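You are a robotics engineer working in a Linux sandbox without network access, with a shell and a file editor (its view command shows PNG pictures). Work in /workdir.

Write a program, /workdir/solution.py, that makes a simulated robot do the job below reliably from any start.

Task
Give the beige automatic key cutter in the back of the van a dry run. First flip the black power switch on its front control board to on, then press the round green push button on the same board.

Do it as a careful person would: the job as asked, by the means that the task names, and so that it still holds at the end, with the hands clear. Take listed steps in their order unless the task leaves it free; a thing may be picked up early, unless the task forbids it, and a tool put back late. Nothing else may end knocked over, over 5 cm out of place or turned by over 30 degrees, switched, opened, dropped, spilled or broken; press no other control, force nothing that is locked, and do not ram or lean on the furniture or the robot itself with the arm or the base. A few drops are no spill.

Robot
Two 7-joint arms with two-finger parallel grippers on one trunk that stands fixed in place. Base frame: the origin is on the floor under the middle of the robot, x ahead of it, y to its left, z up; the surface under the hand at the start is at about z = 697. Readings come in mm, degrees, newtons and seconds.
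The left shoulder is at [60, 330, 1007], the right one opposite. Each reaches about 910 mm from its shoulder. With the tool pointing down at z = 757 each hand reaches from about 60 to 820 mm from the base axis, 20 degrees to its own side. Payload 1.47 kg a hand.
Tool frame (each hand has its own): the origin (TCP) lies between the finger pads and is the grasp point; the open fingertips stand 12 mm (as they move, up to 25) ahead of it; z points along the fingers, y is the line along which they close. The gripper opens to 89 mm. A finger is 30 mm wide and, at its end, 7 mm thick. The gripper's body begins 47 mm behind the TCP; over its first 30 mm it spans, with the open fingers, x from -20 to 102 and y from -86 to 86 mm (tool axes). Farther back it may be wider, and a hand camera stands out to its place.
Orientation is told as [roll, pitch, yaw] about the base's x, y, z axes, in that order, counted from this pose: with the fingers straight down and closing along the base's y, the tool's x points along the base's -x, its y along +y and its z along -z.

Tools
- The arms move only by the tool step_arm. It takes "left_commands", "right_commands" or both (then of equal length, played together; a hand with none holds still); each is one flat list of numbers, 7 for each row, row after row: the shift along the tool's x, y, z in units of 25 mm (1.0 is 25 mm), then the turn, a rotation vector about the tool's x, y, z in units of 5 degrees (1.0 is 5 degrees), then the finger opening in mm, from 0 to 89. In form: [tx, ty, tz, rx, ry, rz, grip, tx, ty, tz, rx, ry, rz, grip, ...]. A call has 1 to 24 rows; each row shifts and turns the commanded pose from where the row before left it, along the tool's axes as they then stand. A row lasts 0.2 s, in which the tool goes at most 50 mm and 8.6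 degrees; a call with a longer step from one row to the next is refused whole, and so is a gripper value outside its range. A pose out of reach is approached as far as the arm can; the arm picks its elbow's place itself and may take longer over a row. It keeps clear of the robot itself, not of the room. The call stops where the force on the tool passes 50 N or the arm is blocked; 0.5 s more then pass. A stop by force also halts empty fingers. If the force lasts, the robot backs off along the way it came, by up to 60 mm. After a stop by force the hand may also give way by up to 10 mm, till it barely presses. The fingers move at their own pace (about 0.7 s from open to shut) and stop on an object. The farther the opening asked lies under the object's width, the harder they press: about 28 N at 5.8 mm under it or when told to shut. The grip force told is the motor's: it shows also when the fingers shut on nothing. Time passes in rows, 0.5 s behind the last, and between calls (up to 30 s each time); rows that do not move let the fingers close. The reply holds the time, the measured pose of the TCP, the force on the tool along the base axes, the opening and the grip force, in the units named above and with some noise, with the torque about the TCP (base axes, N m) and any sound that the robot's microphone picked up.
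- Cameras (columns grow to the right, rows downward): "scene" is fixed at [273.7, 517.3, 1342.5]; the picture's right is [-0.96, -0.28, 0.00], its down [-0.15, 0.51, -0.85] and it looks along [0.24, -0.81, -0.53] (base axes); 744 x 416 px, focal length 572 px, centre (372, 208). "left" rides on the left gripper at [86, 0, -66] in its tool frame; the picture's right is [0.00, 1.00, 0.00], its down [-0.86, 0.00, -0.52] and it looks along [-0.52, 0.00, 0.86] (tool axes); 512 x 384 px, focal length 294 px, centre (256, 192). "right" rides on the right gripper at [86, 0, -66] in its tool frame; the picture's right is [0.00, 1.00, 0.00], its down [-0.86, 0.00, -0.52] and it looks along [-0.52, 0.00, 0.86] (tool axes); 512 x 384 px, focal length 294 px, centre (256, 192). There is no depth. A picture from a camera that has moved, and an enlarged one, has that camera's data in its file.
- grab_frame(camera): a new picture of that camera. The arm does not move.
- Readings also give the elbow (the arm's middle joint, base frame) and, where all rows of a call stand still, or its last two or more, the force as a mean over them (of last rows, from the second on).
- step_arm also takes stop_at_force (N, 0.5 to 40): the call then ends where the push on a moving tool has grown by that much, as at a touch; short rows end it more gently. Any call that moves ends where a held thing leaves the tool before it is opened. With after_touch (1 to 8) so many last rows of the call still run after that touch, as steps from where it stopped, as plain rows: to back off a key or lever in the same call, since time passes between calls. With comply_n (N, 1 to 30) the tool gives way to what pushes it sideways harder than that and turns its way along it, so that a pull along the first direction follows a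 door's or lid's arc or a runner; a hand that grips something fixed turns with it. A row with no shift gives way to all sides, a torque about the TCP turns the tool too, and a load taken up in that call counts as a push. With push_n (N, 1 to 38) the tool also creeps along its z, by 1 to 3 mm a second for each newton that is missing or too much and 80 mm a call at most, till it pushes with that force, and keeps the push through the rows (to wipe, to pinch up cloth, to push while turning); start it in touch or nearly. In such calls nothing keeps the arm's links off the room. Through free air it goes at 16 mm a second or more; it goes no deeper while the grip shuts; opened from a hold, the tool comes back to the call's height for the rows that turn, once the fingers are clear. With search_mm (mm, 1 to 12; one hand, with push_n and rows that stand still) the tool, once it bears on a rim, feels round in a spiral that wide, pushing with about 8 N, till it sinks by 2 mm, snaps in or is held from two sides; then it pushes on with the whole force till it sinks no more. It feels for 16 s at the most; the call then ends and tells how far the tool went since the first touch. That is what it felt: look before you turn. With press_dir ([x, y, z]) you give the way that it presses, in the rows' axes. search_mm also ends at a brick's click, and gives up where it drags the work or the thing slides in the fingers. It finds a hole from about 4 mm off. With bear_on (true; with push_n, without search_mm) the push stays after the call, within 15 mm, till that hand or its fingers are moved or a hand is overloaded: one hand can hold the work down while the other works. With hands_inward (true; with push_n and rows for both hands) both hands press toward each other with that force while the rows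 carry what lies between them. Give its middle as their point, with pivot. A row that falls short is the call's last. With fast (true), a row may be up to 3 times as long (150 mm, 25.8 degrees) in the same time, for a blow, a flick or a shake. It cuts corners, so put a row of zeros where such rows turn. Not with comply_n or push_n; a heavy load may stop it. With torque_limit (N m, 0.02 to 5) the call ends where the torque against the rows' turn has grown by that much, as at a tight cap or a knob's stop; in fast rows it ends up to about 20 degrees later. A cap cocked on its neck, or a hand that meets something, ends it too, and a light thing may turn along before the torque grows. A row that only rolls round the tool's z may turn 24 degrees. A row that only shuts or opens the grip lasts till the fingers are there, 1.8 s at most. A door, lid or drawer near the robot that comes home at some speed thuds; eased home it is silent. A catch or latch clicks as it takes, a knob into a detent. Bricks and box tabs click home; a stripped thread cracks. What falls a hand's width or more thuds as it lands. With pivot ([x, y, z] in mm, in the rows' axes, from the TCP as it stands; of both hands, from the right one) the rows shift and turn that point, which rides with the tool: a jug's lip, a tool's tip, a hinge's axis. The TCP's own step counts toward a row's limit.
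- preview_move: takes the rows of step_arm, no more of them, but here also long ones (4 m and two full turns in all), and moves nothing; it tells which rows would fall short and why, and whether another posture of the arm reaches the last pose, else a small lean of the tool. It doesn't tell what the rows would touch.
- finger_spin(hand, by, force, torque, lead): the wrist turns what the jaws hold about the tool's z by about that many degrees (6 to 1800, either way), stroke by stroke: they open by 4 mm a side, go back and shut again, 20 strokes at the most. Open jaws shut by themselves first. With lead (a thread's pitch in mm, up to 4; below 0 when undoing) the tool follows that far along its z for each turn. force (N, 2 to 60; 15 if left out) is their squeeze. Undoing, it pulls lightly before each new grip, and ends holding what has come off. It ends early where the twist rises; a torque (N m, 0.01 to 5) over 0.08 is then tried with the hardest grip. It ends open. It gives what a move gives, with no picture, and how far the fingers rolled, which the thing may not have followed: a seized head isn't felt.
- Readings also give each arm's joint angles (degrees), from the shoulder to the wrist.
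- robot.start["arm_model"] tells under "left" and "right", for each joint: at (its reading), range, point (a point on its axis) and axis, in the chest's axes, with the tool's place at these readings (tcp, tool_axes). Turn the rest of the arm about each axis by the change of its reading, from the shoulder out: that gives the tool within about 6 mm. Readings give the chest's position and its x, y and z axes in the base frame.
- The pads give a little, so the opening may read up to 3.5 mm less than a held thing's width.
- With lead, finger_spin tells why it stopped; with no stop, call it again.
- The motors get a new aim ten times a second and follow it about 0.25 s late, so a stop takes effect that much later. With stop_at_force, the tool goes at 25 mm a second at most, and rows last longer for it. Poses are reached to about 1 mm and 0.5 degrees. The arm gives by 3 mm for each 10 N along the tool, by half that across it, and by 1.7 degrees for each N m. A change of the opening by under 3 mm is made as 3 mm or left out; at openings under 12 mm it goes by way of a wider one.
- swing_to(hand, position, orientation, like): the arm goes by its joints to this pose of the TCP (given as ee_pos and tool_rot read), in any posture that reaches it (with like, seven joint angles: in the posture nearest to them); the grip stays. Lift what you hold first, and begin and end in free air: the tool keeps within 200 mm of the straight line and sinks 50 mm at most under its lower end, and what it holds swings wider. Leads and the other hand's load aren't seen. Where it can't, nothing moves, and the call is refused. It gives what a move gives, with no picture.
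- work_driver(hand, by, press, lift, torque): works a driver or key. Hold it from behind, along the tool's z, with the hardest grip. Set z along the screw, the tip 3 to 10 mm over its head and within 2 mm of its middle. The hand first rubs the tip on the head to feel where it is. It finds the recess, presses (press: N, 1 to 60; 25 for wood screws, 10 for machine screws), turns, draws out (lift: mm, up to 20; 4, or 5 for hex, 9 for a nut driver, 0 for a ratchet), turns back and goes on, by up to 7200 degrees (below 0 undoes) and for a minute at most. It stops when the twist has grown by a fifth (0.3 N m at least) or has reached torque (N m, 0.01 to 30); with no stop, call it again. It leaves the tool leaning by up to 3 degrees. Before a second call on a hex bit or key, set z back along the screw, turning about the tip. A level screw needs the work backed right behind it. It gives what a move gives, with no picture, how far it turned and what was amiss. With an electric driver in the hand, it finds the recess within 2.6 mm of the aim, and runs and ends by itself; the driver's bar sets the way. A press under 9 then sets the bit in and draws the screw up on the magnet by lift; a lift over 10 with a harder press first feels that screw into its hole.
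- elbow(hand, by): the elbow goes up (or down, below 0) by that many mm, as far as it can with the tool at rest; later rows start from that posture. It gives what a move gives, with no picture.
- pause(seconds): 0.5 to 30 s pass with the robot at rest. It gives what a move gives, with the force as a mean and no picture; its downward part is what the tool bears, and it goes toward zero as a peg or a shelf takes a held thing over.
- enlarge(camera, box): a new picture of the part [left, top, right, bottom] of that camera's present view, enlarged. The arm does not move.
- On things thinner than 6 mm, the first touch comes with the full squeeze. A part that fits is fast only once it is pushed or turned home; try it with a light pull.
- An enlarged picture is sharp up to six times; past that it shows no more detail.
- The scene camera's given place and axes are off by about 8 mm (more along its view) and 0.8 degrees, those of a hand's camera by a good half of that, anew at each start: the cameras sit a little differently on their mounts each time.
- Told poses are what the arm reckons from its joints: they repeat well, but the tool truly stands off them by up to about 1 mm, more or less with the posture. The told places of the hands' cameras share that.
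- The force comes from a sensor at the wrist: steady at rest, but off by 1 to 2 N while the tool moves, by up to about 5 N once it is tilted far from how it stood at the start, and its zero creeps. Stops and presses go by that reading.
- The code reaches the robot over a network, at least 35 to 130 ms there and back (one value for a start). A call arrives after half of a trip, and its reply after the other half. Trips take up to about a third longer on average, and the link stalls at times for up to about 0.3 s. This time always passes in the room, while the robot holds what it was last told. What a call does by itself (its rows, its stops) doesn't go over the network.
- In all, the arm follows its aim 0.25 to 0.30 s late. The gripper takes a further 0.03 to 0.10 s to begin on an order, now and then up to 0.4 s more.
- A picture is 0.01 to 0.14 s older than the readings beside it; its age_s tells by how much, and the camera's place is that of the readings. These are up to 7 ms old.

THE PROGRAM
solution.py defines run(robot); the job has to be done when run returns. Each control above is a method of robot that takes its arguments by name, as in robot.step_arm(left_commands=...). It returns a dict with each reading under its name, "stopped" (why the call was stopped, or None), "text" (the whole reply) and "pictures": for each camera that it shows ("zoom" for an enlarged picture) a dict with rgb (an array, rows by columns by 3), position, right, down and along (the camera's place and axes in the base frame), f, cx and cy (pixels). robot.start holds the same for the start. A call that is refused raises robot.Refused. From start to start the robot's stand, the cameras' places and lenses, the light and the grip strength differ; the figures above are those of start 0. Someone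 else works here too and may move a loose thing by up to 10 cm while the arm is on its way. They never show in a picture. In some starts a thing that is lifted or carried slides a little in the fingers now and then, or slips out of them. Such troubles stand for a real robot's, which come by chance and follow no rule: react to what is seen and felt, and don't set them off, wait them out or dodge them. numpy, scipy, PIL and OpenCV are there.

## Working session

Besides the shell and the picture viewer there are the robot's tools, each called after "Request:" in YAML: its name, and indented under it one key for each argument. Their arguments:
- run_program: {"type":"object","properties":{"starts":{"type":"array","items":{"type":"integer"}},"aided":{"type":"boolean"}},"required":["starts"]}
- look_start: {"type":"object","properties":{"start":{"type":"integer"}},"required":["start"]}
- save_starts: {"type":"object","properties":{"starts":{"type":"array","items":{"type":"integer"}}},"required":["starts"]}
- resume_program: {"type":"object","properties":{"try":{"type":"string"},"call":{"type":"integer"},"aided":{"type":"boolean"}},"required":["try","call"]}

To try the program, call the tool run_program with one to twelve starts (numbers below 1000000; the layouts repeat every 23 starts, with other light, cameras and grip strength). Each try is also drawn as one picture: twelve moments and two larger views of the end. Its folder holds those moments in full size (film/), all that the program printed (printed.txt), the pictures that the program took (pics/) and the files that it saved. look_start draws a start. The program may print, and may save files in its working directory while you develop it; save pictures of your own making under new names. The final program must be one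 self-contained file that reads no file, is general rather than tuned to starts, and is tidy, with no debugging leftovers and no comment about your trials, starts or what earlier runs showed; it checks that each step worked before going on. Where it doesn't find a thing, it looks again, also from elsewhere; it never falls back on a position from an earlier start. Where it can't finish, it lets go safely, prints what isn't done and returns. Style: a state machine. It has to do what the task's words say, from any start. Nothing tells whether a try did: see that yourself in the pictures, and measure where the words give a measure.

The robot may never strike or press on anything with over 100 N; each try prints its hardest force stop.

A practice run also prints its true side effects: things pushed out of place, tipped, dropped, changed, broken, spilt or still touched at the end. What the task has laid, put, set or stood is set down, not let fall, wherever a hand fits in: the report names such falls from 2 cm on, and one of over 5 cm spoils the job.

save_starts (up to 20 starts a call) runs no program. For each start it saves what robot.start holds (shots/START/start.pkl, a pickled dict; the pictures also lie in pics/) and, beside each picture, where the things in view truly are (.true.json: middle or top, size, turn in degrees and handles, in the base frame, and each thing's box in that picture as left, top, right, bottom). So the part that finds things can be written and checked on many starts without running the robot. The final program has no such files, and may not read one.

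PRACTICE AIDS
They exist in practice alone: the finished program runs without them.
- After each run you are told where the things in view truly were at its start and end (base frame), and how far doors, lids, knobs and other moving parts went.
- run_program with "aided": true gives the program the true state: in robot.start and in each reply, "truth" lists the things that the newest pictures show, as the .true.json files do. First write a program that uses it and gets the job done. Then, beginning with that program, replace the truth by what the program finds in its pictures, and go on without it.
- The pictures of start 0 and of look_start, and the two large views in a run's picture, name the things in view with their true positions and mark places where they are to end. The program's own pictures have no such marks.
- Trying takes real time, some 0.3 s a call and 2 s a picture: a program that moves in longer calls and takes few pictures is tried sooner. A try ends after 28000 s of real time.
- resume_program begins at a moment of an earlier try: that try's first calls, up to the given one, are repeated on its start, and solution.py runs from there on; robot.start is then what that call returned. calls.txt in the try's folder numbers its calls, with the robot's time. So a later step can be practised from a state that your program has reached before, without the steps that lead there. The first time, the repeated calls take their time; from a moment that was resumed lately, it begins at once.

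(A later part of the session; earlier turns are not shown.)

Request:
run_program:
  starts: [1,2,3,4,5,9,10,11,13,18]
  aided: true

```text
start 1: the program ran to its end; ended at 43 s after 45 calls; force stops 0; side effects: none; picture: runs/005_start1/film.png
truly, at the start (base frame, mm): automatic key cutter power switch middle [565.0, 47.0, 865.0], turned to -0.0 degrees (shut 0.0, open 50.0); automatic key cutter start button middle [586.0, -43.0, 872.0], slid to -0.0 (shut 0.0, open 2.0); automatic key cutter clamp knob middle [569.0, -38.0, 768.0], turned to 0.0 degrees (shut 0.0, open 180.0); automatic key cutter clamp jaw middle [568.0, -13.0, 776.0], slid to 0.0 (shut 0.0, open 6.0); code cutter clamp knob middle [556.0, -253.0, 763.0], turned to 0.0 degrees (shut 0.0, open 180.0); code cutter clamp jaw middle [580.0, -252.0, 771.0], slid to 0.0 (shut 0.0, open 6.0); automatic key cutter carriage middle [553.0, 0.0, 754.0], slid to 0.0 (shut 0.0, open 50.0); automatic key cutter end mill middle [609.0, 10.0, 786.0], turned to -0.0 degrees (shut 0.0, open 360.0); code cutter depth slide middle [590.0, -233.0, 760.0], slid to 0.0 (shut 0.0, open 12.0); code cutter space crank middle [592.0, -159.0, 729.0], turned to 0.0 degrees (shut 0.0, open 1440.0); code cutter cross slide middle [586.0, -241.0, 746.0], slid to 0.0 (shut 0.0, open 17.0); automatic key cutter middle [655.0, 5.0, 856.0], turned -88.0 degrees; code cutter depth crank middle [526.0, -283.0, 729.0], turned to 0.0 degrees (shut 0.0, open 360.0); code cutter milling wheel middle [636.0, -261.0, 768.0], turned to 0.0 degrees (shut 0.0, open 360.0); decoder case middle [650.0, 400.0, 818.0], turned -84.0 degrees; code cutter middle [684.0, -269.0, 783.0], turned -88.0 degrees
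truly, at the end (base frame, mm): automatic key cutter power switch middle [565.0, 47.0, 878.0], turned to 49.9 degrees (shut 0.0, open 50.0); automatic key cutter start button middle [586.0, -43.0, 872.0], slid to -0.0 (shut 0.0, open 2.0); automatic key cutter clamp jaw middle [568.0, -13.0, 776.0], slid to 0.0 (shut 0.0, open 6.0); automatic key cutter clamp knob middle [569.0, -38.0, 768.0], turned to 0.0 degrees (shut 0.0, open 180.0); automatic key cutter carriage middle [553.0, 0.0, 754.0], slid to 0.0 (shut 0.0, open 50.0); automatic key cutter end mill middle [609.0, 10.0, 786.0], turned to -0.0 degrees (shut 0.0, open 360.0); code cutter space crank middle [592.0, -159.0, 729.0], turned to 0.0 degrees (shut 0.0, open 1440.0); automatic key cutter middle [655.0, 5.0, 856.0], turned -88.0 degrees; code cutter depth slide middle [590.0, -233.0, 760.0], slid to 0.0 (shut 0.0, open 12.0); code cutter clamp knob middle [556.0, -253.0, 763.0], turned to 0.0 degrees (shut 0.0, open 180.0); code cutter clamp jaw middle [580.0, -252.0, 771.0], slid to 0.0 (shut 0.0, open 6.0); code cutter cross slide middle [586.0, -241.0, 746.0], slid to 0.0 (shut 0.0, open 17.0); code cutter milling wheel middle [636.0, -261.0, 768.0], turned to 0.0 degrees (shut 0.0, open 360.0); code cutter depth crank middle [526.0, -283.0, 729.0], turned to 0.0 degrees (shut 0.0, open 360.0); code cutter middle [684.0, -269.0, 783.0], turned -88.0 degrees; code cutter motor switch middle [759.0, -327.0, 840.0], turned to -0.0 degrees (shut 0.0, open 50.0)
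truly, parts that move: automatic key cutter power switch turns from 0 (shut) to 50 (open) degrees: -0 at the start, -0 to 50 on the way, 49.9 at the end; automatic key cutter start button slides from 0 (shut) to 2 (open) mm: -0 at the start, -0 to 1.6 on the way, -0 at the end; automatic key cutter clamp knob turns from 0 (shut) to 180 (open) degrees: 0 at the start, 0 to 0 on the way, 0 at the end; automatic key cutter clamp jaw slides from 0 (shut) to 6 (open) mm: 0 at the start, 0 to 0 on the way, 0 at the end; code cutter clamp knob turns from 0 (shut) to 180 (open) degrees: 0 at the start, 0 to 0 on the way, 0 at the end; code cutter clamp jaw slides from 0 (shut) to 6 (open) mm: 0 at the start, 0 to 0 on the way, 0 at the end; automatic key cutter carriage slides from 0 (shut) to 50 (open) mm: 0 at the start, 0 to 0 on the way, 0 at the end; automatic key cutter end mill turns from 0 (shut) to 360 (open) degrees: -0 at the start, -0 to -0 on the way, -0 at the end
3 [-18.5  -0.5  -2.8] [-0.1, 0.0, -0.2] None [50.0]
FLIP 14 [-18.5  -0.7  -0.4] [0.0, 0.1, -0.3] None [50.0]
FLIP 15 [-19.3  -1.    1.8] [0.0, 0.2, -0.1] None [50.0]
FLIP 16 [-20.3  -1.1   3.9] [-0.1, 0.2, 0.1] None [50.0]
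go left [485.6  44.1 860.5] [0, -72, 1.8] -> [486.1, 45.0, 860.4] [-0.3, -71.9, 1.9] F [-0.2, 0.0, -0.5] J [68.3, 14.2, -17.8, 140.8, -116.4, 54.5, -21.7] el [120.1, 223.9, 1279.0] None []
go left [468.6  53.6 941.4] [0, -72, 1.8] -> [467.8, 53.1, 941.9] [0.4, -72.2, 1.6] F [-0.9, 0.2, 0.1] J [68.4, -3.1, -16.8, 146.0, -109.5, 54.9, -37.0] el [87.3, 303.9, 1301.9] None []
go left [471.1 -26.4 941.4] [0, -72, 1.8] -> [471.6, -27.1, 940.5] [0.5, -72.1, 1.2] F [-0.3, 0.2, -0.3] J [70.6, 8.4, -12.6, 132.8, -101.3, 56.0, -40.0] el [102.1, 246.0, 1289.1] None []
go left [504.6 -45.4 867.5] [0, -72, 1.8] -> [504.2, -45.0, 867.5] [-0.5, -71.7, 2.2] F [-0.6, -0.4, -0.2] J [71.2, 24.1, -16.3, 124.5, -105.5, 52.3, -30.2] el [127.2, 178.0, 1254.0] None []
go left [546.6 -44.1 867.5] [0, -72, 1.8] -> [546.9, -44.4, 868.0] [0.1, -72.2, 1.6] F [0.1, -0.4, 0.0] J [67.3, 28.0, -17.6, 118.8, -108.3, 48.7, -30.7] el [145.0, 169.0, 1241.9] None []
PRESS [ 2.1 -0.1  1.8] [-2.8, 0.0, 0.3] click stopped in row 15 (left hand): the force on the tool changed by as much as was asked; the commanded pose now lies on the row's line, as far along as the tool got
clock: 41.7
left_ee_pos: [556.7, -44.0, 867.3]
left_tool_rot: [0.2, -72.2, 1.5]
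left_ft_force: [-2.8, 0.0, 0.3]
left_wrist_torque: [-0.01, -0.02, -0.01]
left_width: 0.0
left_gripper_force: 14.6
left_joint angles: [66.3, 29.0, -17.8, 117.4, -108.9, 47.8, -30.8]
left_elbow: [149.0, 165.9, 1239.0]
right_ee_pos: [350.4, -310.0, 1109.8]
right_tool_rot: [0.0, 0.0, 0.0]
right_ft_force: [0.0, -0.2, 0.1]
right_wrist_torque: [0.03, 0.01, 0.0]
right_width: 88.7
right_gripper_force: 0.2
right_joint angles: [36.4, -39.0, -20.7, 124.5, -12.9, 92.6, -160.6]
right_elbow: [-47.0, -432.0, 1266.0]
left joints allow a turn about the tool's z of: [140.0, -210.0]
chest position: [-0.1, -0.1, 1006.9]
chest axes: [[1.0, 0.0, 0.0001], [0.0, 1.0, 0.0], [-0.0001, 0.0, 1.0]]
heard: click
stopped in row 15 (left hand): the force on the tool changed by as much as was asked; the commanded pose now lies on the row's line, as far along as the tool got
go left [504.6 -45.4 865.5] [0, -72, 1.8] -> [505.3, -45.5, 865.8] [0.1, -72.2, 1.6] F [-0.5, 0.0, -0.1] J [70.4, 24.7, -15.4, 124.2, -105.9, 53.1, -30.0] el [130.0, 176.0, 1252.0] None []
None

start 2: the program ran to its end; ended at 43 s after 45 calls; force stops 0; side effects: none; picture: runs/005_start2/film.png
truly, at the start (base frame, mm): automatic key cutter power switch middle [565.0, -3.0, 865.0], turned to -0.0 degrees (shut 0.0, open 50.0); automatic key cutter start button middle [586.0, -93.0, 872.0], slid to -0.0 (shut 0.0, open 2.0); code cutter clamp knob middle [556.0, -303.0, 763.0], turned to 0.0 degrees (shut 0.0, open 180.0); code cutter clamp jaw middle [580.0, -302.0, 771.0], slid to 0.0 (shut 0.0, open 6.0); automatic key cutter clamp knob middle [569.0, -88.0, 768.0], turned to 0.0 degrees (shut 0.0, open 180.0); automatic key cutter clamp jaw middle [568.0, -63.0, 776.0], slid to 0.0 (shut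 0.0, open 6.0); code cutter depth slide middle [590.0, -283.0, 760.0], slid to 0.0 (shut 0.0, open 12.0); code cutter cross slide middle [586.0, -291.0, 746.0], slid to 0.0 (shut 0.0, open 17.0); automatic key cutter carriage middle [553.0, -50.0, 754.0], slid to 0.0 (shut 0.0, open 50.0); code cutter depth crank middle [526.0, -333.0, 729.0], turned to 0.0 degrees (shut 0.0, open 360.0); automatic key cutter end mill middle [609.0, -40.0, 786.0], turned to -0.0 degrees (shut 0.0, open 360.0); code cutter space crank middle [592.0, -209.0, 729.0], turned to 0.0 degrees (shut 0.0, open 1440.0); code cutter milling wheel middle [636.0, -311.0, 768.0], turned to 0.0 degrees (shut 0.0, open 360.0); automatic key cutter middle [655.0, -45.0, 856.0], turned -88.0 degrees; code cutter middle [684.0, -319.0, 783.0], turned -88.0 degrees; code cutter motor switch middle [759.0, -377.0, 840.0], turned to -0.0 degrees (shut 0.0, open 50.0)
truly, at the end (base frame, mm): automatic key cutter power switch middle [565.0, -3.0, 878.0], turned to 49.9 degrees (shut 0.0, open 50.0); automatic key cutter start button middle [586.0, -93.0, 872.0], slid to -0.0 (shut 0.0, open 2.0); automatic key cutter clamp jaw middle [568.0, -63.0, 776.0], slid to 0.0 (shut 0.0, open 6.0); automatic key cutter clamp knob middle [569.0, -88.0, 768.0], turned to 0.0 degrees (shut 0.0, open 180.0); automatic key cutter carriage middle [553.0, -50.0, 754.0], slid to 0.0 (shut 0.0, open 50.0); automatic key cutter end mill middle [609.0, -40.0, 786.0], turned to 0.0 degrees (shut 0.0, open 360.0); code cutter space crank middle [592.0, -209.0, 729.0], turned to 0.0 degrees (shut 0.0, open 1440.0); automatic key cutter middle [655.0, -45.0, 856.0], turned -88.0 degrees; code cutter depth slide middle [590.0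, -283.0, 760.0], slid to 0.0 (shut 0.0, open 12.0); code cutter clamp knob middle [556.0, -303.0, 763.0], turned to 0.0 degrees (shut 0.0, open 180.0); code cutter clamp jaw middle [580.0, -302.0, 771.0], slid to 0.0 (shut 0.0, open 6.0); code cutter cross slide middle [586.0, -291.0, 746.0], slid to 0.0 (shut 0.0, open 17.0); code cutter milling wheel middle [636.0, -311.0, 768.0], turned to 0.0 degrees (shut 0.0, open 360.0); code cutter depth crank middle [526.0, -333.0, 729.0], turned to 0.0 degrees (shut 0.0, open 360.0); code cutter middle [684.0, -319.0, 783.0], turned -88.0 degrees; code cutter motor switch middle [759.0, -377.0, 840.0], turned to -0.0 degrees (shut 0.0, open 50.0)
truly, parts that move: automatic key cutter power switch turns from 0 (shut) to 50 (open) degrees: -0 at the start, -0 to 49.9 on the way, 49.9 at the end; automatic key cutter start button slides from 0 (shut) to 2 (open) mm: -0 at the start, -0 to 0.7 on the way, -0 at the end; code cutter clamp knob turns from 0 (shut) to 180 (open) degrees: 0 at the start, 0 to 0 on the way, 0 at the end; code cutter clamp jaw slides from 0 (shut) to 6 (open) mm: 0 at the start, 0 to 0 on the way, 0 at the end; automatic key cutter clamp knob turns from 0 (shut) to 180 (open) degrees: 0 at the start, 0 to 0 on the way, 0 at the end; automatic key cutter clamp jaw slides from 0 (shut) to 6 (open) mm: 0 at the start, 0 to 0 on the way, 0 at the end; code cutter depth slide slides from 0 (shut) to 12 (open) mm: 0 at the start, 0 to 0 on the way, 0 at the end; code cutter cross slide slides from 0 (shut) to 17 (open) mm: 0 at the start, 0 to 0 on the way, 0 at the end
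9.9]
FLIP 13 [-18.3  -1.2  -2.6] [-1.0, -0.2, 1.1] None [49.9]
FLIP 14 [-18.3  -1.3  -0.4] [-1.1, -0.4, 1.0] None [49.9]
FLIP 15 [-19.3  -1.3   1.7] [-1.2, -0.3, 1.1] None [49.9]
FLIP 16 [-20.5  -1.7   4. ] [-1.3, -0.3, 0.9] None [49.9]
go left [485.6  -5.9 860.5] [0, -72, 1.8] -> [486.1, -5.2, 860.8] [0.2, -71.9, 1.6] F [-1.3, -0.1, 0.8] J [49.2, 18.8, 6.5, 133.5, -111.8, 60.7, -28.1] el [148.9, 216.9, 1268.1] None []
go left [468.6   3.6 941.4] [0, -72, 1.8] -> [467.9, 3.6, 940.4] [0.4, -71.8, 1.4] F [-1.4, -0.2, 0.7] J [48.7, 3.7, 7.7, 138.3, -104.3, 56.8, -39.2] el [101.8, 271.9, 1296.0] None []
go left [471.1 -76.4 941.4] [0, -72, 1.8] -> [471.0, -76.7, 942.6] [-1.0, -72.5, 2.9] F [-1.3, 0.0, 1.3] J [52.1, 15.0, 10.9, 124.1, -99.0, 62.3, -43.2] el [128.9, 225.1, 1276.9] None []
go left [504.6 -95.4 867.5] [0, -72, 1.8] -> [504.7, -95.3, 866.4] [-0.1, -71.9, 1.7] F [-1.3, -0.4, 0.9] J [51.4, 29.4, 9.2, 116.0, -105.6, 62.4, -36.8] el [170.9, 177.0, 1237.0] None []
go left [546.6 -94.1 867.5] [0, -72, 1.8] -> [546.4, -93.4, 867.0] [0.0, -71.8, 1.6] F [-1.4, -0.2, 0.8] J [48.5, 32.2, 7.4, 111.1, -108.2, 58.5, -38.4] el [187.0, 175.9, 1227.0] None []
PRESS [ 1.7 -0.1  1.4] [-4.3, 0.9, 1.8] click stopped in row 17 (left hand): the force on the tool changed by as much as was asked; the commanded pose now lies on the row's line, as far along as the tool got
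clock: 41.6
left_ee_pos: [556.3, -94.0, 866.9]
left_tool_rot: [-0.1, -71.9, 1.7]
left_ft_force: [-4.3, 0.9, 1.8]
left_wrist_torque: [0.04, 0.1, 0.0]
left_width: 0.0
left_gripper_force: 21.9
left_joint angles: [47.9, 33.1, 7.0, 109.6, -108.7, 57.7, -38.8]
left_elbow: [192.0, 175.1, 1224.0]
right_ee_pos: [350.0, -309.9, 1109.9]
right_tool_rot: [0.0, 0.0, -0.1]
right_ft_force: [-0.1, 0.1, 0.0]
right_wrist_torque: [-0.01, -0.02, 0.01]
right_width: 88.9
right_gripper_force: 0.0
right_joint angles: [67.3, -50.6, -35.5, 122.9, -27.2, 100.6, -142.4]
right_elbow: [11.1, -525.0, 1226.0]
left joints allow a turn about the tool's z of: [130.0, -220.0]
chest position: [-0.1, 0.0, 1007.1]
chest axes: [[1.0, 0.0, 0.0001], [0.0, 1.0, 0.0], [-0.0001, 0.0, 1.0]]
heard: click
stopped in row 17 (left hand): the force on the tool changed by as much as was asked; the commanded pose now lies on the row's line, as far along as the tool got
go left [504.6 -95.4 865.5] [0, -72, 1.8] -> [505.8, -95.6, 866.1] [-0.2, -71.9, 2.3] F [-1.4, -0.1, 0.7] J [51.4, 29.8, 9.2, 115.5, -105.1, 62.7, -37.0] el [172.2, 175.8, 1234.9] None []
None

start 3: the program ran to its end; ended at 42 s after 45 calls; force stops 0; side effects: none; picture: runs/005_start3/film.png
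truly, at the start (base frame, mm): automatic key cutter power switch middle [615.0, 47.0, 865.0], turned to -0.0 degrees (shut 0.0, open 50.0); automatic key cutter start button middle [636.0, -43.0, 872.0], slid to -0.0 (shut 0.0, open 2.0); code cutter clamp knob middle [606.0, -253.0, 763.0], turned to 0.0 degrees (shut 0.0, open 180.0); code cutter clamp jaw middle [630.0, -252.0, 771.0], slid to 0.0 (shut 0.0, open 6.0); code cutter depth slide middle [640.0, -233.0, 760.0], slid to 0.0 (shut 0.0, open 12.0); code cutter depth crank middle [576.0, -283.0, 729.0], turned to 0.0 degrees (shut 0.0, open 360.0); automatic key cutter clamp knob middle [619.0, -38.0, 768.0], turned to 0.0 degrees (shut 0.0, open 180.0); code cutter cross slide middle [636.0, -241.0, 746.0], slid to 0.0 (shut 0.0, open 17.0); automatic key cutter clamp jaw middle [618.0, -13.0, 776.0], slid to 0.0 (shut 0.0, open 6.0); code cutter space crank middle [642.0, -159.0, 729.0], turned to 0.0 degrees (shut 0.0, open 1440.0); automatic key cutter carriage middle [603.0, 0.0, 754.0], slid to 0.0 (shut 0.0, open 50.0); code cutter milling wheel middle [686.0, -261.0, 768.0], turned to 0.0 degrees (shut 0.0, open 360.0); automatic key cutter end mill middle [659.0, 10.0, 786.0], turned to -0.0 degrees (shut 0.0, open 360.0); automatic key cutter middle [705.0, 5.0, 856.0], turned -88.0 degrees; parts cup middle [719.0, -466.0, 975.0], turned -90.0 degrees; code cutter middle [734.0, -269.0, 783.0], turned -88.0 degrees
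truly, at the end (base frame, mm): automatic key cutter power switch middle [615.0, 47.0, 878.0], turned to 49.9 degrees (shut 0.0, open 50.0); automatic key cutter start button middle [636.0, -43.0, 872.0], slid to -0.0 (shut 0.0, open 2.0); automatic key cutter clamp jaw middle [618.0, -13.0, 776.0], slid to 0.0 (shut 0.0, open 6.0); automatic key cutter clamp knob middle [619.0, -38.0, 768.0], turned to 0.0 degrees (shut 0.0, open 180.0); automatic key cutter carriage middle [603.0, 0.0, 754.0], slid to 0.0 (shut 0.0, open 50.0); automatic key cutter end mill middle [659.0, 10.0, 786.0], turned to 0.0 degrees (shut 0.0, open 360.0); code cutter space crank middle [642.0, -159.0, 729.0], turned to 0.0 degrees (shut 0.0, open 1440.0); automatic key cutter middle [705.0, 5.0, 856.0], turned -88.0 degrees; code cutter depth slide middle [640.0, -233.0, 760.0], slid to 0.0 (shut 0.0, open 12.0); code cutter clamp knob middle [606.0, -253.0, 763.0], turned to 0.0 degrees (shut 0.0, open 180.0); code cutter clamp jaw middle [630.0, -252.0, 771.0], slid to 0.0 (shut 0.0, open 6.0); code cutter cross slide middle [636.0, -241.0, 746.0], slid to 0.0 (shut 0.0, open 17.0); code cutter milling wheel middle [686.0, -261.0, 768.0], turned to 0.0 degrees (shut 0.0, open 360.0); code cutter depth crank middle [576.0, -283.0, 729.0], turned to 0.0 degrees (shut 0.0, open 360.0); code cutter middle [734.0, -269.0, 783.0], turned -88.0 degrees; code cutter motor switch middle [809.0, -327.0, 840.0], turned to -0.0 degrees (shut 0.0, open 50.0)
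truly, parts that move: automatic key cutter power switch turns from 0 (shut) to 50 (open) degrees: -0 at the start, -0 to 49.9 on the way, 49.9 at the end; automatic key cutter start button slides from 0 (shut) to 2 (open) mm: -0 at the start, -0 to 1.1 on the way, -0 at the end; code cutter clamp knob turns from 0 (shut) to 180 (open) degrees: 0 at the start, 0 to 0 on the way, 0 at the end; code cutter clamp jaw slides from 0 (shut) to 6 (open) mm: 0 at the start, 0 to 0 on the way, 0 at the end; code cutter depth slide slides from 0 (shut) to 12 (open) mm: 0 at the start, 0 to 0 on the way, 0 at the end; code cutter depth crank turns from 0 (shut) to 360 (open) degrees: 0 at the start, 0 to 0 on the way, 0 at the end; automatic key cutter clamp knob turns from 0 (shut) to 180 (open) degrees: 0 at the start, 0 to 0 on the way, 0 at the end; code cutter cross slide slides from 0 (shut) to 17 (open) mm: 0 at the start, 0 to 0 on the way, 0 at the end
-0.   -2.3] [-1.6, -0.1, -2.0] None [49.9]
FLIP 14 [-19.3   0.1  -0.6] [-1.9, -0.3, -2.1] None [49.9]
FLIP 15 [-19.2  -0.1   1.6] [-1.8, -0.3, -2.0] None [49.9]
FLIP 16 [-20.3   0.2   3.7] [-1.7, -0.1, -2.1] None [49.9]
go left [535.6  44.1 860.5] [0, -72, 1.8] -> [535.9, 43.4, 860.2] [0.6, -72.1, 1.5] F [-1.8, 0.1, -2.1] J [32.8, 18.7, 12.8, 134.2, -122.5, 58.1, -26.9] el [173.0, 243.1, 1268.2] None []
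go left [518.6  53.6 941.4] [0, -72, 1.8] -> [518.0, 55.1, 941.0] [-1.0, -71.9, 2.5] F [-1.8, 0.0, -2.5] J [31.4, 2.5, 13.1, 139.4, -115.8, 49.7, -35.8] el [108.2, 286.0, 1296.9] None []
go left [521.1 -26.4 941.4] [0, -72, 1.8] -> [521.7, -27.4, 942.0] [0.6, -72.0, 1.6] F [-2.0, -0.1, -1.7] J [36.3, 13.3, 17.1, 126.7, -107.0, 56.9, -42.6] el [144.2, 249.1, 1281.2] None []
go left [554.6 -45.4 867.5] [0, -72, 1.8] -> [554.7, -45.8, 867.6] [-0.9, -72.0, 2.6] F [-1.7, -0.4, -1.6] J [36.9, 28.3, 15.3, 118.6, -114.9, 59.8, -35.5] el [198.1, 208.9, 1240.8] None []
go left [596.6 -44.1 867.5] [0, -72, 1.8] -> [597.5, -43.9, 866.5] [1.1, -72.0, 0.8] F [-2.1, -0.1, -2.1] J [34.7, 32.1, 13.5, 112.2, -117.1, 56.4, -38.0] el [217.0, 207.0, 1228.0] None []
PRESS [ 1.9 -0.1  0.7] [-4.6, 0.4, -1.6] click stopped in row 16 (left hand): the force on the tool changed by as much as was asked; the commanded pose now lies on the row's line, as far along as the tool got
clock: 40.4
left_ee_pos: [606.5, -44.0, 866.2]
left_tool_rot: [1.0, -72.0, 0.9]
left_ft_force: [-4.6, 0.4, -1.6]
left_wrist_torque: [0.01, -0.4, 0.02]
left_width: 0.0
left_gripper_force: 13.9
left_joint angles: [34.3, 33.0, 13.1, 110.7, -117.6, 55.6, -38.4]
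left_elbow: [221.1, 205.7, 1224.9]
right_ee_pos: [349.7, -309.8, 1109.7]
right_tool_rot: [0.0, -0.1, 0.0]
right_ft_force: [-0.6, -0.1, -0.1]
right_wrist_torque: [0.02, -0.09, 0.0]
right_width: 88.7
right_gripper_force: 0.0
right_joint angles: [66.7, -50.3, -35.3, 122.9, -26.9, 100.3, -142.8]
right_elbow: [10.0, -524.0, 1226.9]
left joints allow a turn about the tool's z of: [140.0, -220.0]
chest position: [-0.1, -0.0, 1007.0]
chest axes: [[1.0, 0.0, 0.0001], [0.0, 1.0, 0.0], [-0.0001, 0.0, 1.0]]
heard: click
stopped in row 16 (left hand): the force on the tool changed by as much as was asked; the commanded pose now lies on the row's line, as far along as the tool got
go left [554.6 -45.4 865.5] [0, -72, 1.8] -> [555.4, -44.5, 865.9] [-0.7, -71.9, 2.4] F [-1.7, -0.2, -1.9] J [37.0, 28.3, 15.0, 118.6, -115.1, 59.5, -35.4] el [199.0, 208.8, 1240.9] None []
None

start 4: the program ran to its end; ended at 49 s after 45 calls; force stops 0; side effects: none; picture: runs/005_start4/film.png
truly, at the start (base frame, mm): automatic key cutter power switch middle [565.0, 47.0, 865.0], turned to -0.0 degrees (shut 0.0, open 50.0); automatic key cutter start button middle [586.0, -43.0, 872.0], slid to -0.0 (shut 0.0, open 2.0); automatic key cutter clamp knob middle [569.0, -38.0, 768.0], turned to 0.0 degrees (shut 0.0, open 180.0); code cutter clamp knob middle [556.0, -253.0, 763.0], turned to 0.0 degrees (shut 0.0, open 180.0); automatic key cutter clamp jaw middle [568.0, -13.0, 776.0], slid to 0.0 (shut 0.0, open 6.0); code cutter clamp jaw middle [580.0, -252.0, 771.0], slid to 0.0 (shut 0.0, open 6.0); code cutter depth slide middle [590.0, -233.0, 760.0], slid to 0.0 (shut 0.0, open 12.0); automatic key cutter carriage middle [553.0, 0.0, 754.0], slid to 0.0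 (shut 0.0, open 50.0); automatic key cutter end mill middle [609.0, 10.0, 786.0], turned to -0.0 degrees (shut 0.0, open 360.0); code cutter cross slide middle [586.0, -241.0, 746.0], slid to 0.0 (shut 0.0, open 17.0); code cutter space crank middle [592.0, -159.0, 729.0], turned to 0.0 degrees (shut 0.0, open 1440.0); code cutter depth crank middle [526.0, -283.0, 729.0], turned to 0.0 degrees (shut 0.0, open 360.0); code cutter milling wheel middle [636.0, -261.0, 768.0], turned to 0.0 degrees (shut 0.0, open 360.0); automatic key cutter middle [655.0, 5.0, 856.0], turned -88.0 degrees; code cutter middle [684.0, -269.0, 783.0], turned -88.0 degrees
truly, at the end (base frame, mm): automatic key cutter power switch middle [565.0, 47.0, 878.0], turned to 49.9 degrees (shut 0.0, open 50.0); automatic key cutter start button middle [586.0, -43.0, 872.0], slid to -0.0 (shut 0.0, open 2.0); automatic key cutter clamp jaw middle [568.0, -13.0, 776.0], slid to 0.0 (shut 0.0, open 6.0); automatic key cutter clamp knob middle [569.0, -38.0, 768.0], turned to 0.0 degrees (shut 0.0, open 180.0); automatic key cutter carriage middle [553.0, 0.0, 754.0], slid to 0.0 (shut 0.0, open 50.0); automatic key cutter end mill middle [609.0, 10.0, 786.0], turned to -0.0 degrees (shut 0.0, open 360.0); code cutter space crank middle [592.0, -159.0, 729.0], turned to 0.0 degrees (shut 0.0, open 1440.0); automatic key cutter middle [655.0, 5.0, 856.0], turned -88.0 degrees; code cutter depth slide middle [590.0, -233.0, 760.0], slid to 0.0 (shut 0.0, open 12.0); code cutter clamp knob middle [556.0, -253.0, 763.0], turned to 0.0 degrees (shut 0.0, open 180.0); code cutter clamp jaw middle [580.0, -252.0, 771.0], slid to 0.0 (shut 0.0, open 6.0); code cutter cross slide middle [586.0, -241.0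, 746.0], slid to 0.0 (shut 0.0, open 17.0); code cutter milling wheel middle [636.0, -261.0, 768.0], turned to 0.0 degrees (shut 0.0, open 360.0); code cutter depth crank middle [526.0, -283.0, 729.0], turned to 0.0 degrees (shut 0.0, open 360.0); code cutter middle [684.0, -269.0, 783.0], turned -88.0 degrees; code cutter motor switch middle [759.0, -327.0, 840.0], turned to -0.0 degrees (shut 0.0, open 50.0)
truly, parts that move: automatic key cutter power switch turns from 0 (shut) to 50 (open) degrees: -0 at the start, -0 to 49.9 on the way, 49.9 at the end; automatic key cutter start button slides from 0 (shut) to 2 (open) mm: -0 at the start, -0 to 1.3 on the way, -0 at the end; automatic key cutter clamp knob turns from 0 (shut) to 180 (open) degrees: 0 at the start, 0 to 0 on the way, 0 at the end; code cutter clamp knob turns from 0 (shut) to 180 (open) degrees: 0 at the start, 0 to 0 on the way, 0 at the end; automatic key cutter clamp jaw slides from 0 (shut) to 6 (open) mm: 0 at the start, 0 to 0 on the way, 0 at the end; code cutter clamp jaw slides from 0 (shut) to 6 (open) mm: 0 at the start, 0 to 0 on the way, 0 at the end; code cutter depth slide slides from 0 (shut) to 12 (open) mm: 0 at the start, 0 to 0 on the way, 0 at the end; automatic key cutter carriage slides from 0 (shut) to 50 (open) mm: 0 at the start, 0 to 0 on the way, 0 at the end
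None [49.9]
FLIP 13 [-18.2  -1.   -2.5] [1.2, 0.1, -0.7] None [49.9]
FLIP 14 [-19.1  -1.1  -0.4] [1.5, 0.0, -0.6] None [49.9]
FLIP 15 [-19.1  -1.1   1.7] [1.3, -0.1, -0.7] None [49.9]
FLIP 16 [-20.2  -1.7   4.1] [1.5, 0.2, -0.9] None [49.9]
go left [485.6  44.1 860.5] [0, -72, 1.8] -> [485.6, 44.5, 860.0] [1.3, -71.9, 0.6] F [1.3, 0.0, -0.7] J [54.6, 13.8, -3.5, 140.8, -116.5, 57.7, -23.9] el [132.9, 233.9, 1279.0] None []
go left [468.6  53.6 941.4] [0, -72, 1.8] -> [468.4, 54.4, 941.4] [0.0, -71.9, 1.9] F [1.3, 0.2, -0.5] J [54.0, -3.1, -2.9, 146.0, -109.6, 53.7, -36.8] el [83.0, 302.0, 1301.9] None []
go left [471.1 -26.4 941.4] [0, -72, 1.8] -> [471.2, -26.8, 941.7] [0.0, -71.9, 2.0] F [1.2, 0.1, -0.7] J [57.1, 8.0, 1.4, 132.8, -101.5, 57.8, -40.6] el [108.9, 251.0, 1290.1] None []
go left [504.6 -45.4 867.5] [0, -72, 1.8] -> [505.9, -46.4, 867.8] [0.2, -72.5, 1.4] F [1.4, 0.1, -0.2] J [58.2, 23.7, -2.1, 124.4, -108.2, 57.9, -31.4] el [149.0, 190.2, 1254.0] None []
go left [546.6 -44.1 867.5] [0, -72, 1.8] -> [545.7, -43.6, 867.2] [0.1, -71.9, 1.6] F [1.3, 0.0, -0.7] J [54.8, 26.6, -3.7, 119.5, -111.0, 53.6, -32.5] el [165.1, 187.2, 1246.0] None []
PRESS [2.1 0.8 1.4] [-1.3, 0.8, -0.4] click stopped in row 16 (left hand): the force on the tool changed by as much as was asked; the commanded pose now lies on the row's line, as far along as the tool got
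clock: 47.1
left_ee_pos: [556.7, -43.1, 866.9]
left_tool_rot: [0.0, -72.0, 1.6]
left_ft_force: [-1.3, 0.8, -0.4]
left_wrist_torque: [0.03, -0.07, 0.01]
left_width: 0.0
left_gripper_force: 22.1
left_joint angles: [53.9, 27.6, -4.0, 118.0, -111.7, 52.6, -32.7]
left_elbow: [169.9, 185.1, 1242.0]
right_ee_pos: [350.7, -309.4, 1110.3]
right_tool_rot: [0.0, 0.1, 0.0]
right_ft_force: [0.3, 0.1, -0.1]
right_wrist_torque: [-0.01, 0.04, 0.0]
right_width: 88.8
right_gripper_force: 0.1
right_joint angles: [66.1, -49.7, -35.2, 122.8, -26.5, 100.0, -143.3]
right_elbow: [9.0, -521.0, 1229.0]
left joints allow a turn about the tool's z of: [140.0, -210.0]
chest position: [0.0, 0.2, 1007.0]
chest axes: [[1.0, 0.0, 0.0001], [0.0, 1.0, 0.0], [-0.0001, 0.0, 1.0]]
heard: click
stopped in row 16 (left hand): the force on the tool changed by as much as was asked; the commanded pose now lies on the row's line, as far along as the tool got
go left [504.6 -45.4 865.5] [0, -72, 1.8] -> [505.1, -45.3, 865.9] [-0.4, -71.9, 2.3] F [1.3, -0.1, -0.7] J [57.5, 23.7, -1.5, 124.5, -107.8, 57.6, -31.6] el [150.0, 191.0, 1254.1] None []
None

start 5: the program ran to its end; ended at 45 s after 45 calls; force stops 0; side effects: none; picture: runs/005_start5/film.png
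truly, at the start (base frame, mm): automatic key cutter power switch middle [565.0, -3.0, 865.0], turned to -0.0 degrees (shut 0.0, open 50.0); automatic key cutter start button middle [586.0, -93.0, 872.0], slid to -0.0 (shut 0.0, open 2.0); automatic key cutter end mill middle [609.0, -40.0, 786.0], turned to -0.0 degrees (shut 0.0, open 360.0); automatic key cutter clamp jaw middle [568.0, -63.0, 776.0], slid to 0.0 (shut 0.0, open 6.0); automatic key cutter carriage middle [553.0, -50.0, 754.0], slid to 0.0 (shut 0.0, open 50.0); code cutter clamp knob middle [556.0, -303.0, 763.0], turned to 0.0 degrees (shut 0.0, open 180.0); code cutter clamp jaw middle [580.0, -302.0, 771.0], slid to 0.0 (shut 0.0, open 6.0); automatic key cutter middle [655.0, -45.0, 856.0], turned -88.0 degrees; automatic key cutter clamp knob middle [569.0, -88.0, 768.0], turned to 0.0 degrees (shut 0.0, open 180.0); code cutter depth slide middle [590.0, -283.0, 760.0], slid to 0.0 (shut 0.0, open 12.0); parts cup middle [669.0, -516.0, 975.0], turned -90.0 degrees; lock cylinder middle [669.0, -516.0, 967.0], turned -84.0 degrees; code cutter cross slide middle [586.0, -291.0, 746.0], slid to 0.0 (shut 0.0, open 17.0); code cutter milling wheel middle [636.0, -311.0, 768.0], turned to 0.0 degrees (shut 0.0, open 360.0); code cutter depth crank middle [526.0, -333.0, 729.0], turned to 0.0 degrees (shut 0.0, open 360.0); decoder case middle [650.0, 350.0, 818.0], turned -84.0 degrees
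truly, at the end (base frame, mm): automatic key cutter power switch middle [565.0, -3.0, 878.0], turned to 50.0 degrees (shut 0.0, open 50.0); automatic key cutter start button middle [586.0, -93.0, 872.0], slid to -0.0 (shut 0.0, open 2.0); automatic key cutter clamp jaw middle [568.0, -63.0, 776.0], slid to 0.0 (shut 0.0, open 6.0); automatic key cutter clamp knob middle [569.0, -88.0, 768.0], turned to 0.0 degrees (shut 0.0, open 180.0); automatic key cutter carriage middle [553.0, -50.0, 754.0], slid to 0.0 (shut 0.0, open 50.0); automatic key cutter end mill middle [609.0, -40.0, 786.0], turned to 0.0 degrees (shut 0.0, open 360.0); code cutter space crank middle [592.0, -209.0, 729.0], turned to 0.0 degrees (shut 0.0, open 1440.0); automatic key cutter middle [655.0, -45.0, 856.0], turned -88.0 degrees; code cutter depth slide middle [590.0, -283.0, 760.0], slid to 0.0 (shut 0.0, open 12.0); code cutter clamp knob middle [556.0, -303.0, 763.0], turned to 0.0 degrees (shut 0.0, open 180.0); code cutter clamp jaw middle [580.0, -302.0, 771.0], slid to 0.0 (shut 0.0, open 6.0); code cutter cross slide middle [586.0, -291.0, 746.0], slid to 0.0 (shut 0.0, open 17.0); code cutter milling wheel middle [636.0, -311.0, 768.0], turned to 0.0 degrees (shut 0.0, open 360.0); code cutter depth crank middle [526.0, -333.0, 729.0], turned to 0.0 degrees (shut 0.0, open 360.0); code cutter middle [684.0, -319.0, 783.0], turned -88.0 degrees; code cutter motor switch middle [759.0, -377.0, 840.0], turned to -0.0 degrees (shut 0.0, open 50.0)
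truly, parts that move: automatic key cutter power switch turns from 0 (shut) to 50 (open) degrees: -0 at the start, -0 to 50 on the way, 50 at the end; automatic key cutter start button slides from 0 (shut) to 2 (open) mm: -0 at the start, -0 to 0.9 on the way, -0 at the end; automatic key cutter end mill turns from 0 (shut) to 360 (open) degrees: -0 at the start, -0 to -0 on the way, 0 at the end; automatic key cutter clamp jaw slides from 0 (shut) to 6 (open) mm: 0 at the start, 0 to 0 on the way, 0 at the end; automatic key cutter carriage slides from 0 (shut) to 50 (open) mm: 0 at the start, 0 to 0 on the way, 0 at the end; code cutter clamp knob turns from 0 (shut) to 180 (open) degrees: 0 at the start, 0 to 0 on the way, 0 at the end; code cutter clamp jaw slides from 0 (shut) to 6 (open) mm: 0 at the start, 0 to 0 on the way, 0 at the end; automatic key cutter clamp knob turns from 0 (shut) to 180 (open) degrees: 0 at the start, 0 to 0 on the way, 0 at the end
one [50.0]
FLIP 13 [-17.9  -0.2  -2.6] [0.7, 0.2, -0.3] None [50.0]
FLIP 14 [-18.6  -1.   -0.6] [0.6, 0.3, -0.2] None [50.0]
FLIP 15 [-19.5  -0.6   1.8] [0.4, 0.3, -0.4] None [50.0]
FLIP 16 [-19.5  -0.6   3.6] [0.6, 0.4, -0.1] None [50.0]
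go left [485.6  -5.9 860.5] [0, -72, 1.8] -> [485.1, -5.7, 860.4] [-0.8, -72.1, 2.7] F [0.5, 0.2, -0.4] J [30.8, 20.7, 26.0, 134.0, -114.2, 66.7, -29.8] el [175.0, 235.0, 1263.9] None []
go left [468.6   3.6 941.4] [0, -72, 1.8] -> [469.0, 3.5, 941.1] [0.0, -71.9, 1.9] F [0.7, 0.5, -0.4] J [29.0, 4.2, 27.6, 138.3, -104.9, 58.0, -39.4] el [108.0, 275.9, 1296.0] None []
go left [471.1 -76.4 941.4] [0, -72, 1.8] -> [471.7, -76.1, 941.9] [0.0, -71.9, 1.5] F [0.5, 0.3, -0.2] J [33.9, 16.4, 30.1, 124.6, -101.7, 65.8, -44.5] el [149.9, 238.0, 1275.0] None []
go left [504.6 -95.4 867.5] [0, -72, 1.8] -> [503.9, -95.7, 867.1] [-0.4, -72.2, 2.2] F [0.6, 0.5, 0.0] J [35.0, 32.3, 28.1, 116.5, -110.5, 70.7, -38.9] el [206.0, 198.0, 1230.1] None []
go left [546.6 -94.1 867.5] [0, -72, 1.8] -> [546.7, -94.7, 867.6] [-0.1, -72.0, 2.0] F [0.2, 0.2, 0.0] J [33.0, 34.9, 25.9, 111.4, -113.2, 66.8, -41.2] el [220.9, 198.1, 1219.9] None []
PRESS [ 2.  -0.5  2.2] [-2.6, 1.4, 0.7] click stopped in row 16 (left hand): the force on the tool changed by as much as was asked; the commanded pose now lies on the row's line, as far along as the tool got
clock: 43.8
left_ee_pos: [556.6, -94.4, 867.7]
left_tool_rot: [-0.1, -72.1, 2.0]
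left_ft_force: [-2.6, 1.4, 0.7]
left_wrist_torque: [0.03, -0.02, 0.01]
left_width: 0.0
left_gripper_force: 19.3
left_joint angles: [32.6, 35.7, 25.3, 110.0, -113.8, 66.0, -41.7]
left_elbow: [223.8, 198.1, 1217.0]
right_ee_pos: [349.8, -310.1, 1110.1]
right_tool_rot: [0.0, 0.0, 0.0]
right_ft_force: [0.0, 0.0, 0.0]
right_wrist_torque: [0.01, 0.01, 0.0]
right_width: 88.8
right_gripper_force: 0.0
right_joint angles: [79.4, -57.7, -38.5, 121.7, -33.2, 106.4, -134.1]
right_elbow: [49.9, -557.9, 1198.0]
left joints allow a turn about the tool's z of: [130.0, -260.0]
chest position: [0.0, -0.0, 1006.8]
chest axes: [[1.0, 0.0, 0.0001], [0.0, 1.0, 0.0], [-0.0001, 0.0, 1.0]]
heard: click
stopped in row 16 (left hand): the force on the tool changed by as much as was asked; the commanded pose now lies on the row's line, as far along as the tool got
go left [504.6 -95.4 865.5] [0, -72, 1.8] -> [506.3, -95.2, 864.9] [0.8, -71.7, 1.1] F [0.4, 0.5, -0.3] J [35.4, 32.3, 27.3, 116.1, -110.1, 69.8, -39.5] el [206.0, 196.9, 1230.3] None []
None

start 9: the program ran to its end; ended at 42 s after 45 calls; force stops 0; side effects: none; picture: runs/005_start9/film.png
truly, at the start (base frame, mm): automatic key cutter power switch middle [615.0, 47.0, 865.0], turned to -0.0 degrees (shut 0.0, open 50.0); automatic key cutter start button middle [636.0, -42.0, 872.0], slid to -0.0 (shut 0.0, open 2.0); code cutter clamp knob middle [606.0, -253.0, 763.0], turned to 0.0 degrees (shut 0.0, open 180.0); code cutter clamp jaw middle [630.0, -252.0, 771.0], slid to 0.0 (shut 0.0, open 6.0); code cutter depth slide middle [640.0, -233.0, 760.0], slid to 0.0 (shut 0.0, open 12.0); code cutter depth crank middle [576.0, -283.0, 729.0], turned to 0.0 degrees (shut 0.0, open 360.0);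 code cutter cross slide middle [636.0, -241.0, 746.0], slid to 0.0 (shut 0.0, open 17.0); code cutter milling wheel middle [686.0, -261.0, 768.0], turned to 0.0 degrees (shut 0.0, open 360.0); code cutter space crank middle [642.0, -159.0, 729.0], turned to 0.0 degrees (shut 0.0, open 1440.0); automatic key cutter clamp knob middle [619.0, -38.0, 768.0], turned to 0.0 degrees (shut 0.0, open 180.0); parts cup middle [719.0, -465.0, 975.0], turned -90.0 degrees; automatic key cutter clamp jaw middle [618.0, -13.0, 776.0], slid to 0.0 (shut 0.0, open 6.0); automatic key cutter carriage middle [603.0, 0.0, 754.0], slid to 0.0 (shut 0.0, open 50.0); automatic key cutter end mill middle [659.0, 10.0, 786.0], turned to -0.0 degrees (shut 0.0, open 360.0); code cutter middle [734.0, -269.0, 783.0], turned -88.0 degrees; code cutter motor switch middle [809.0, -327.0, 840.0], turned to -0.0 degrees (shut 0.0, open 50.0)
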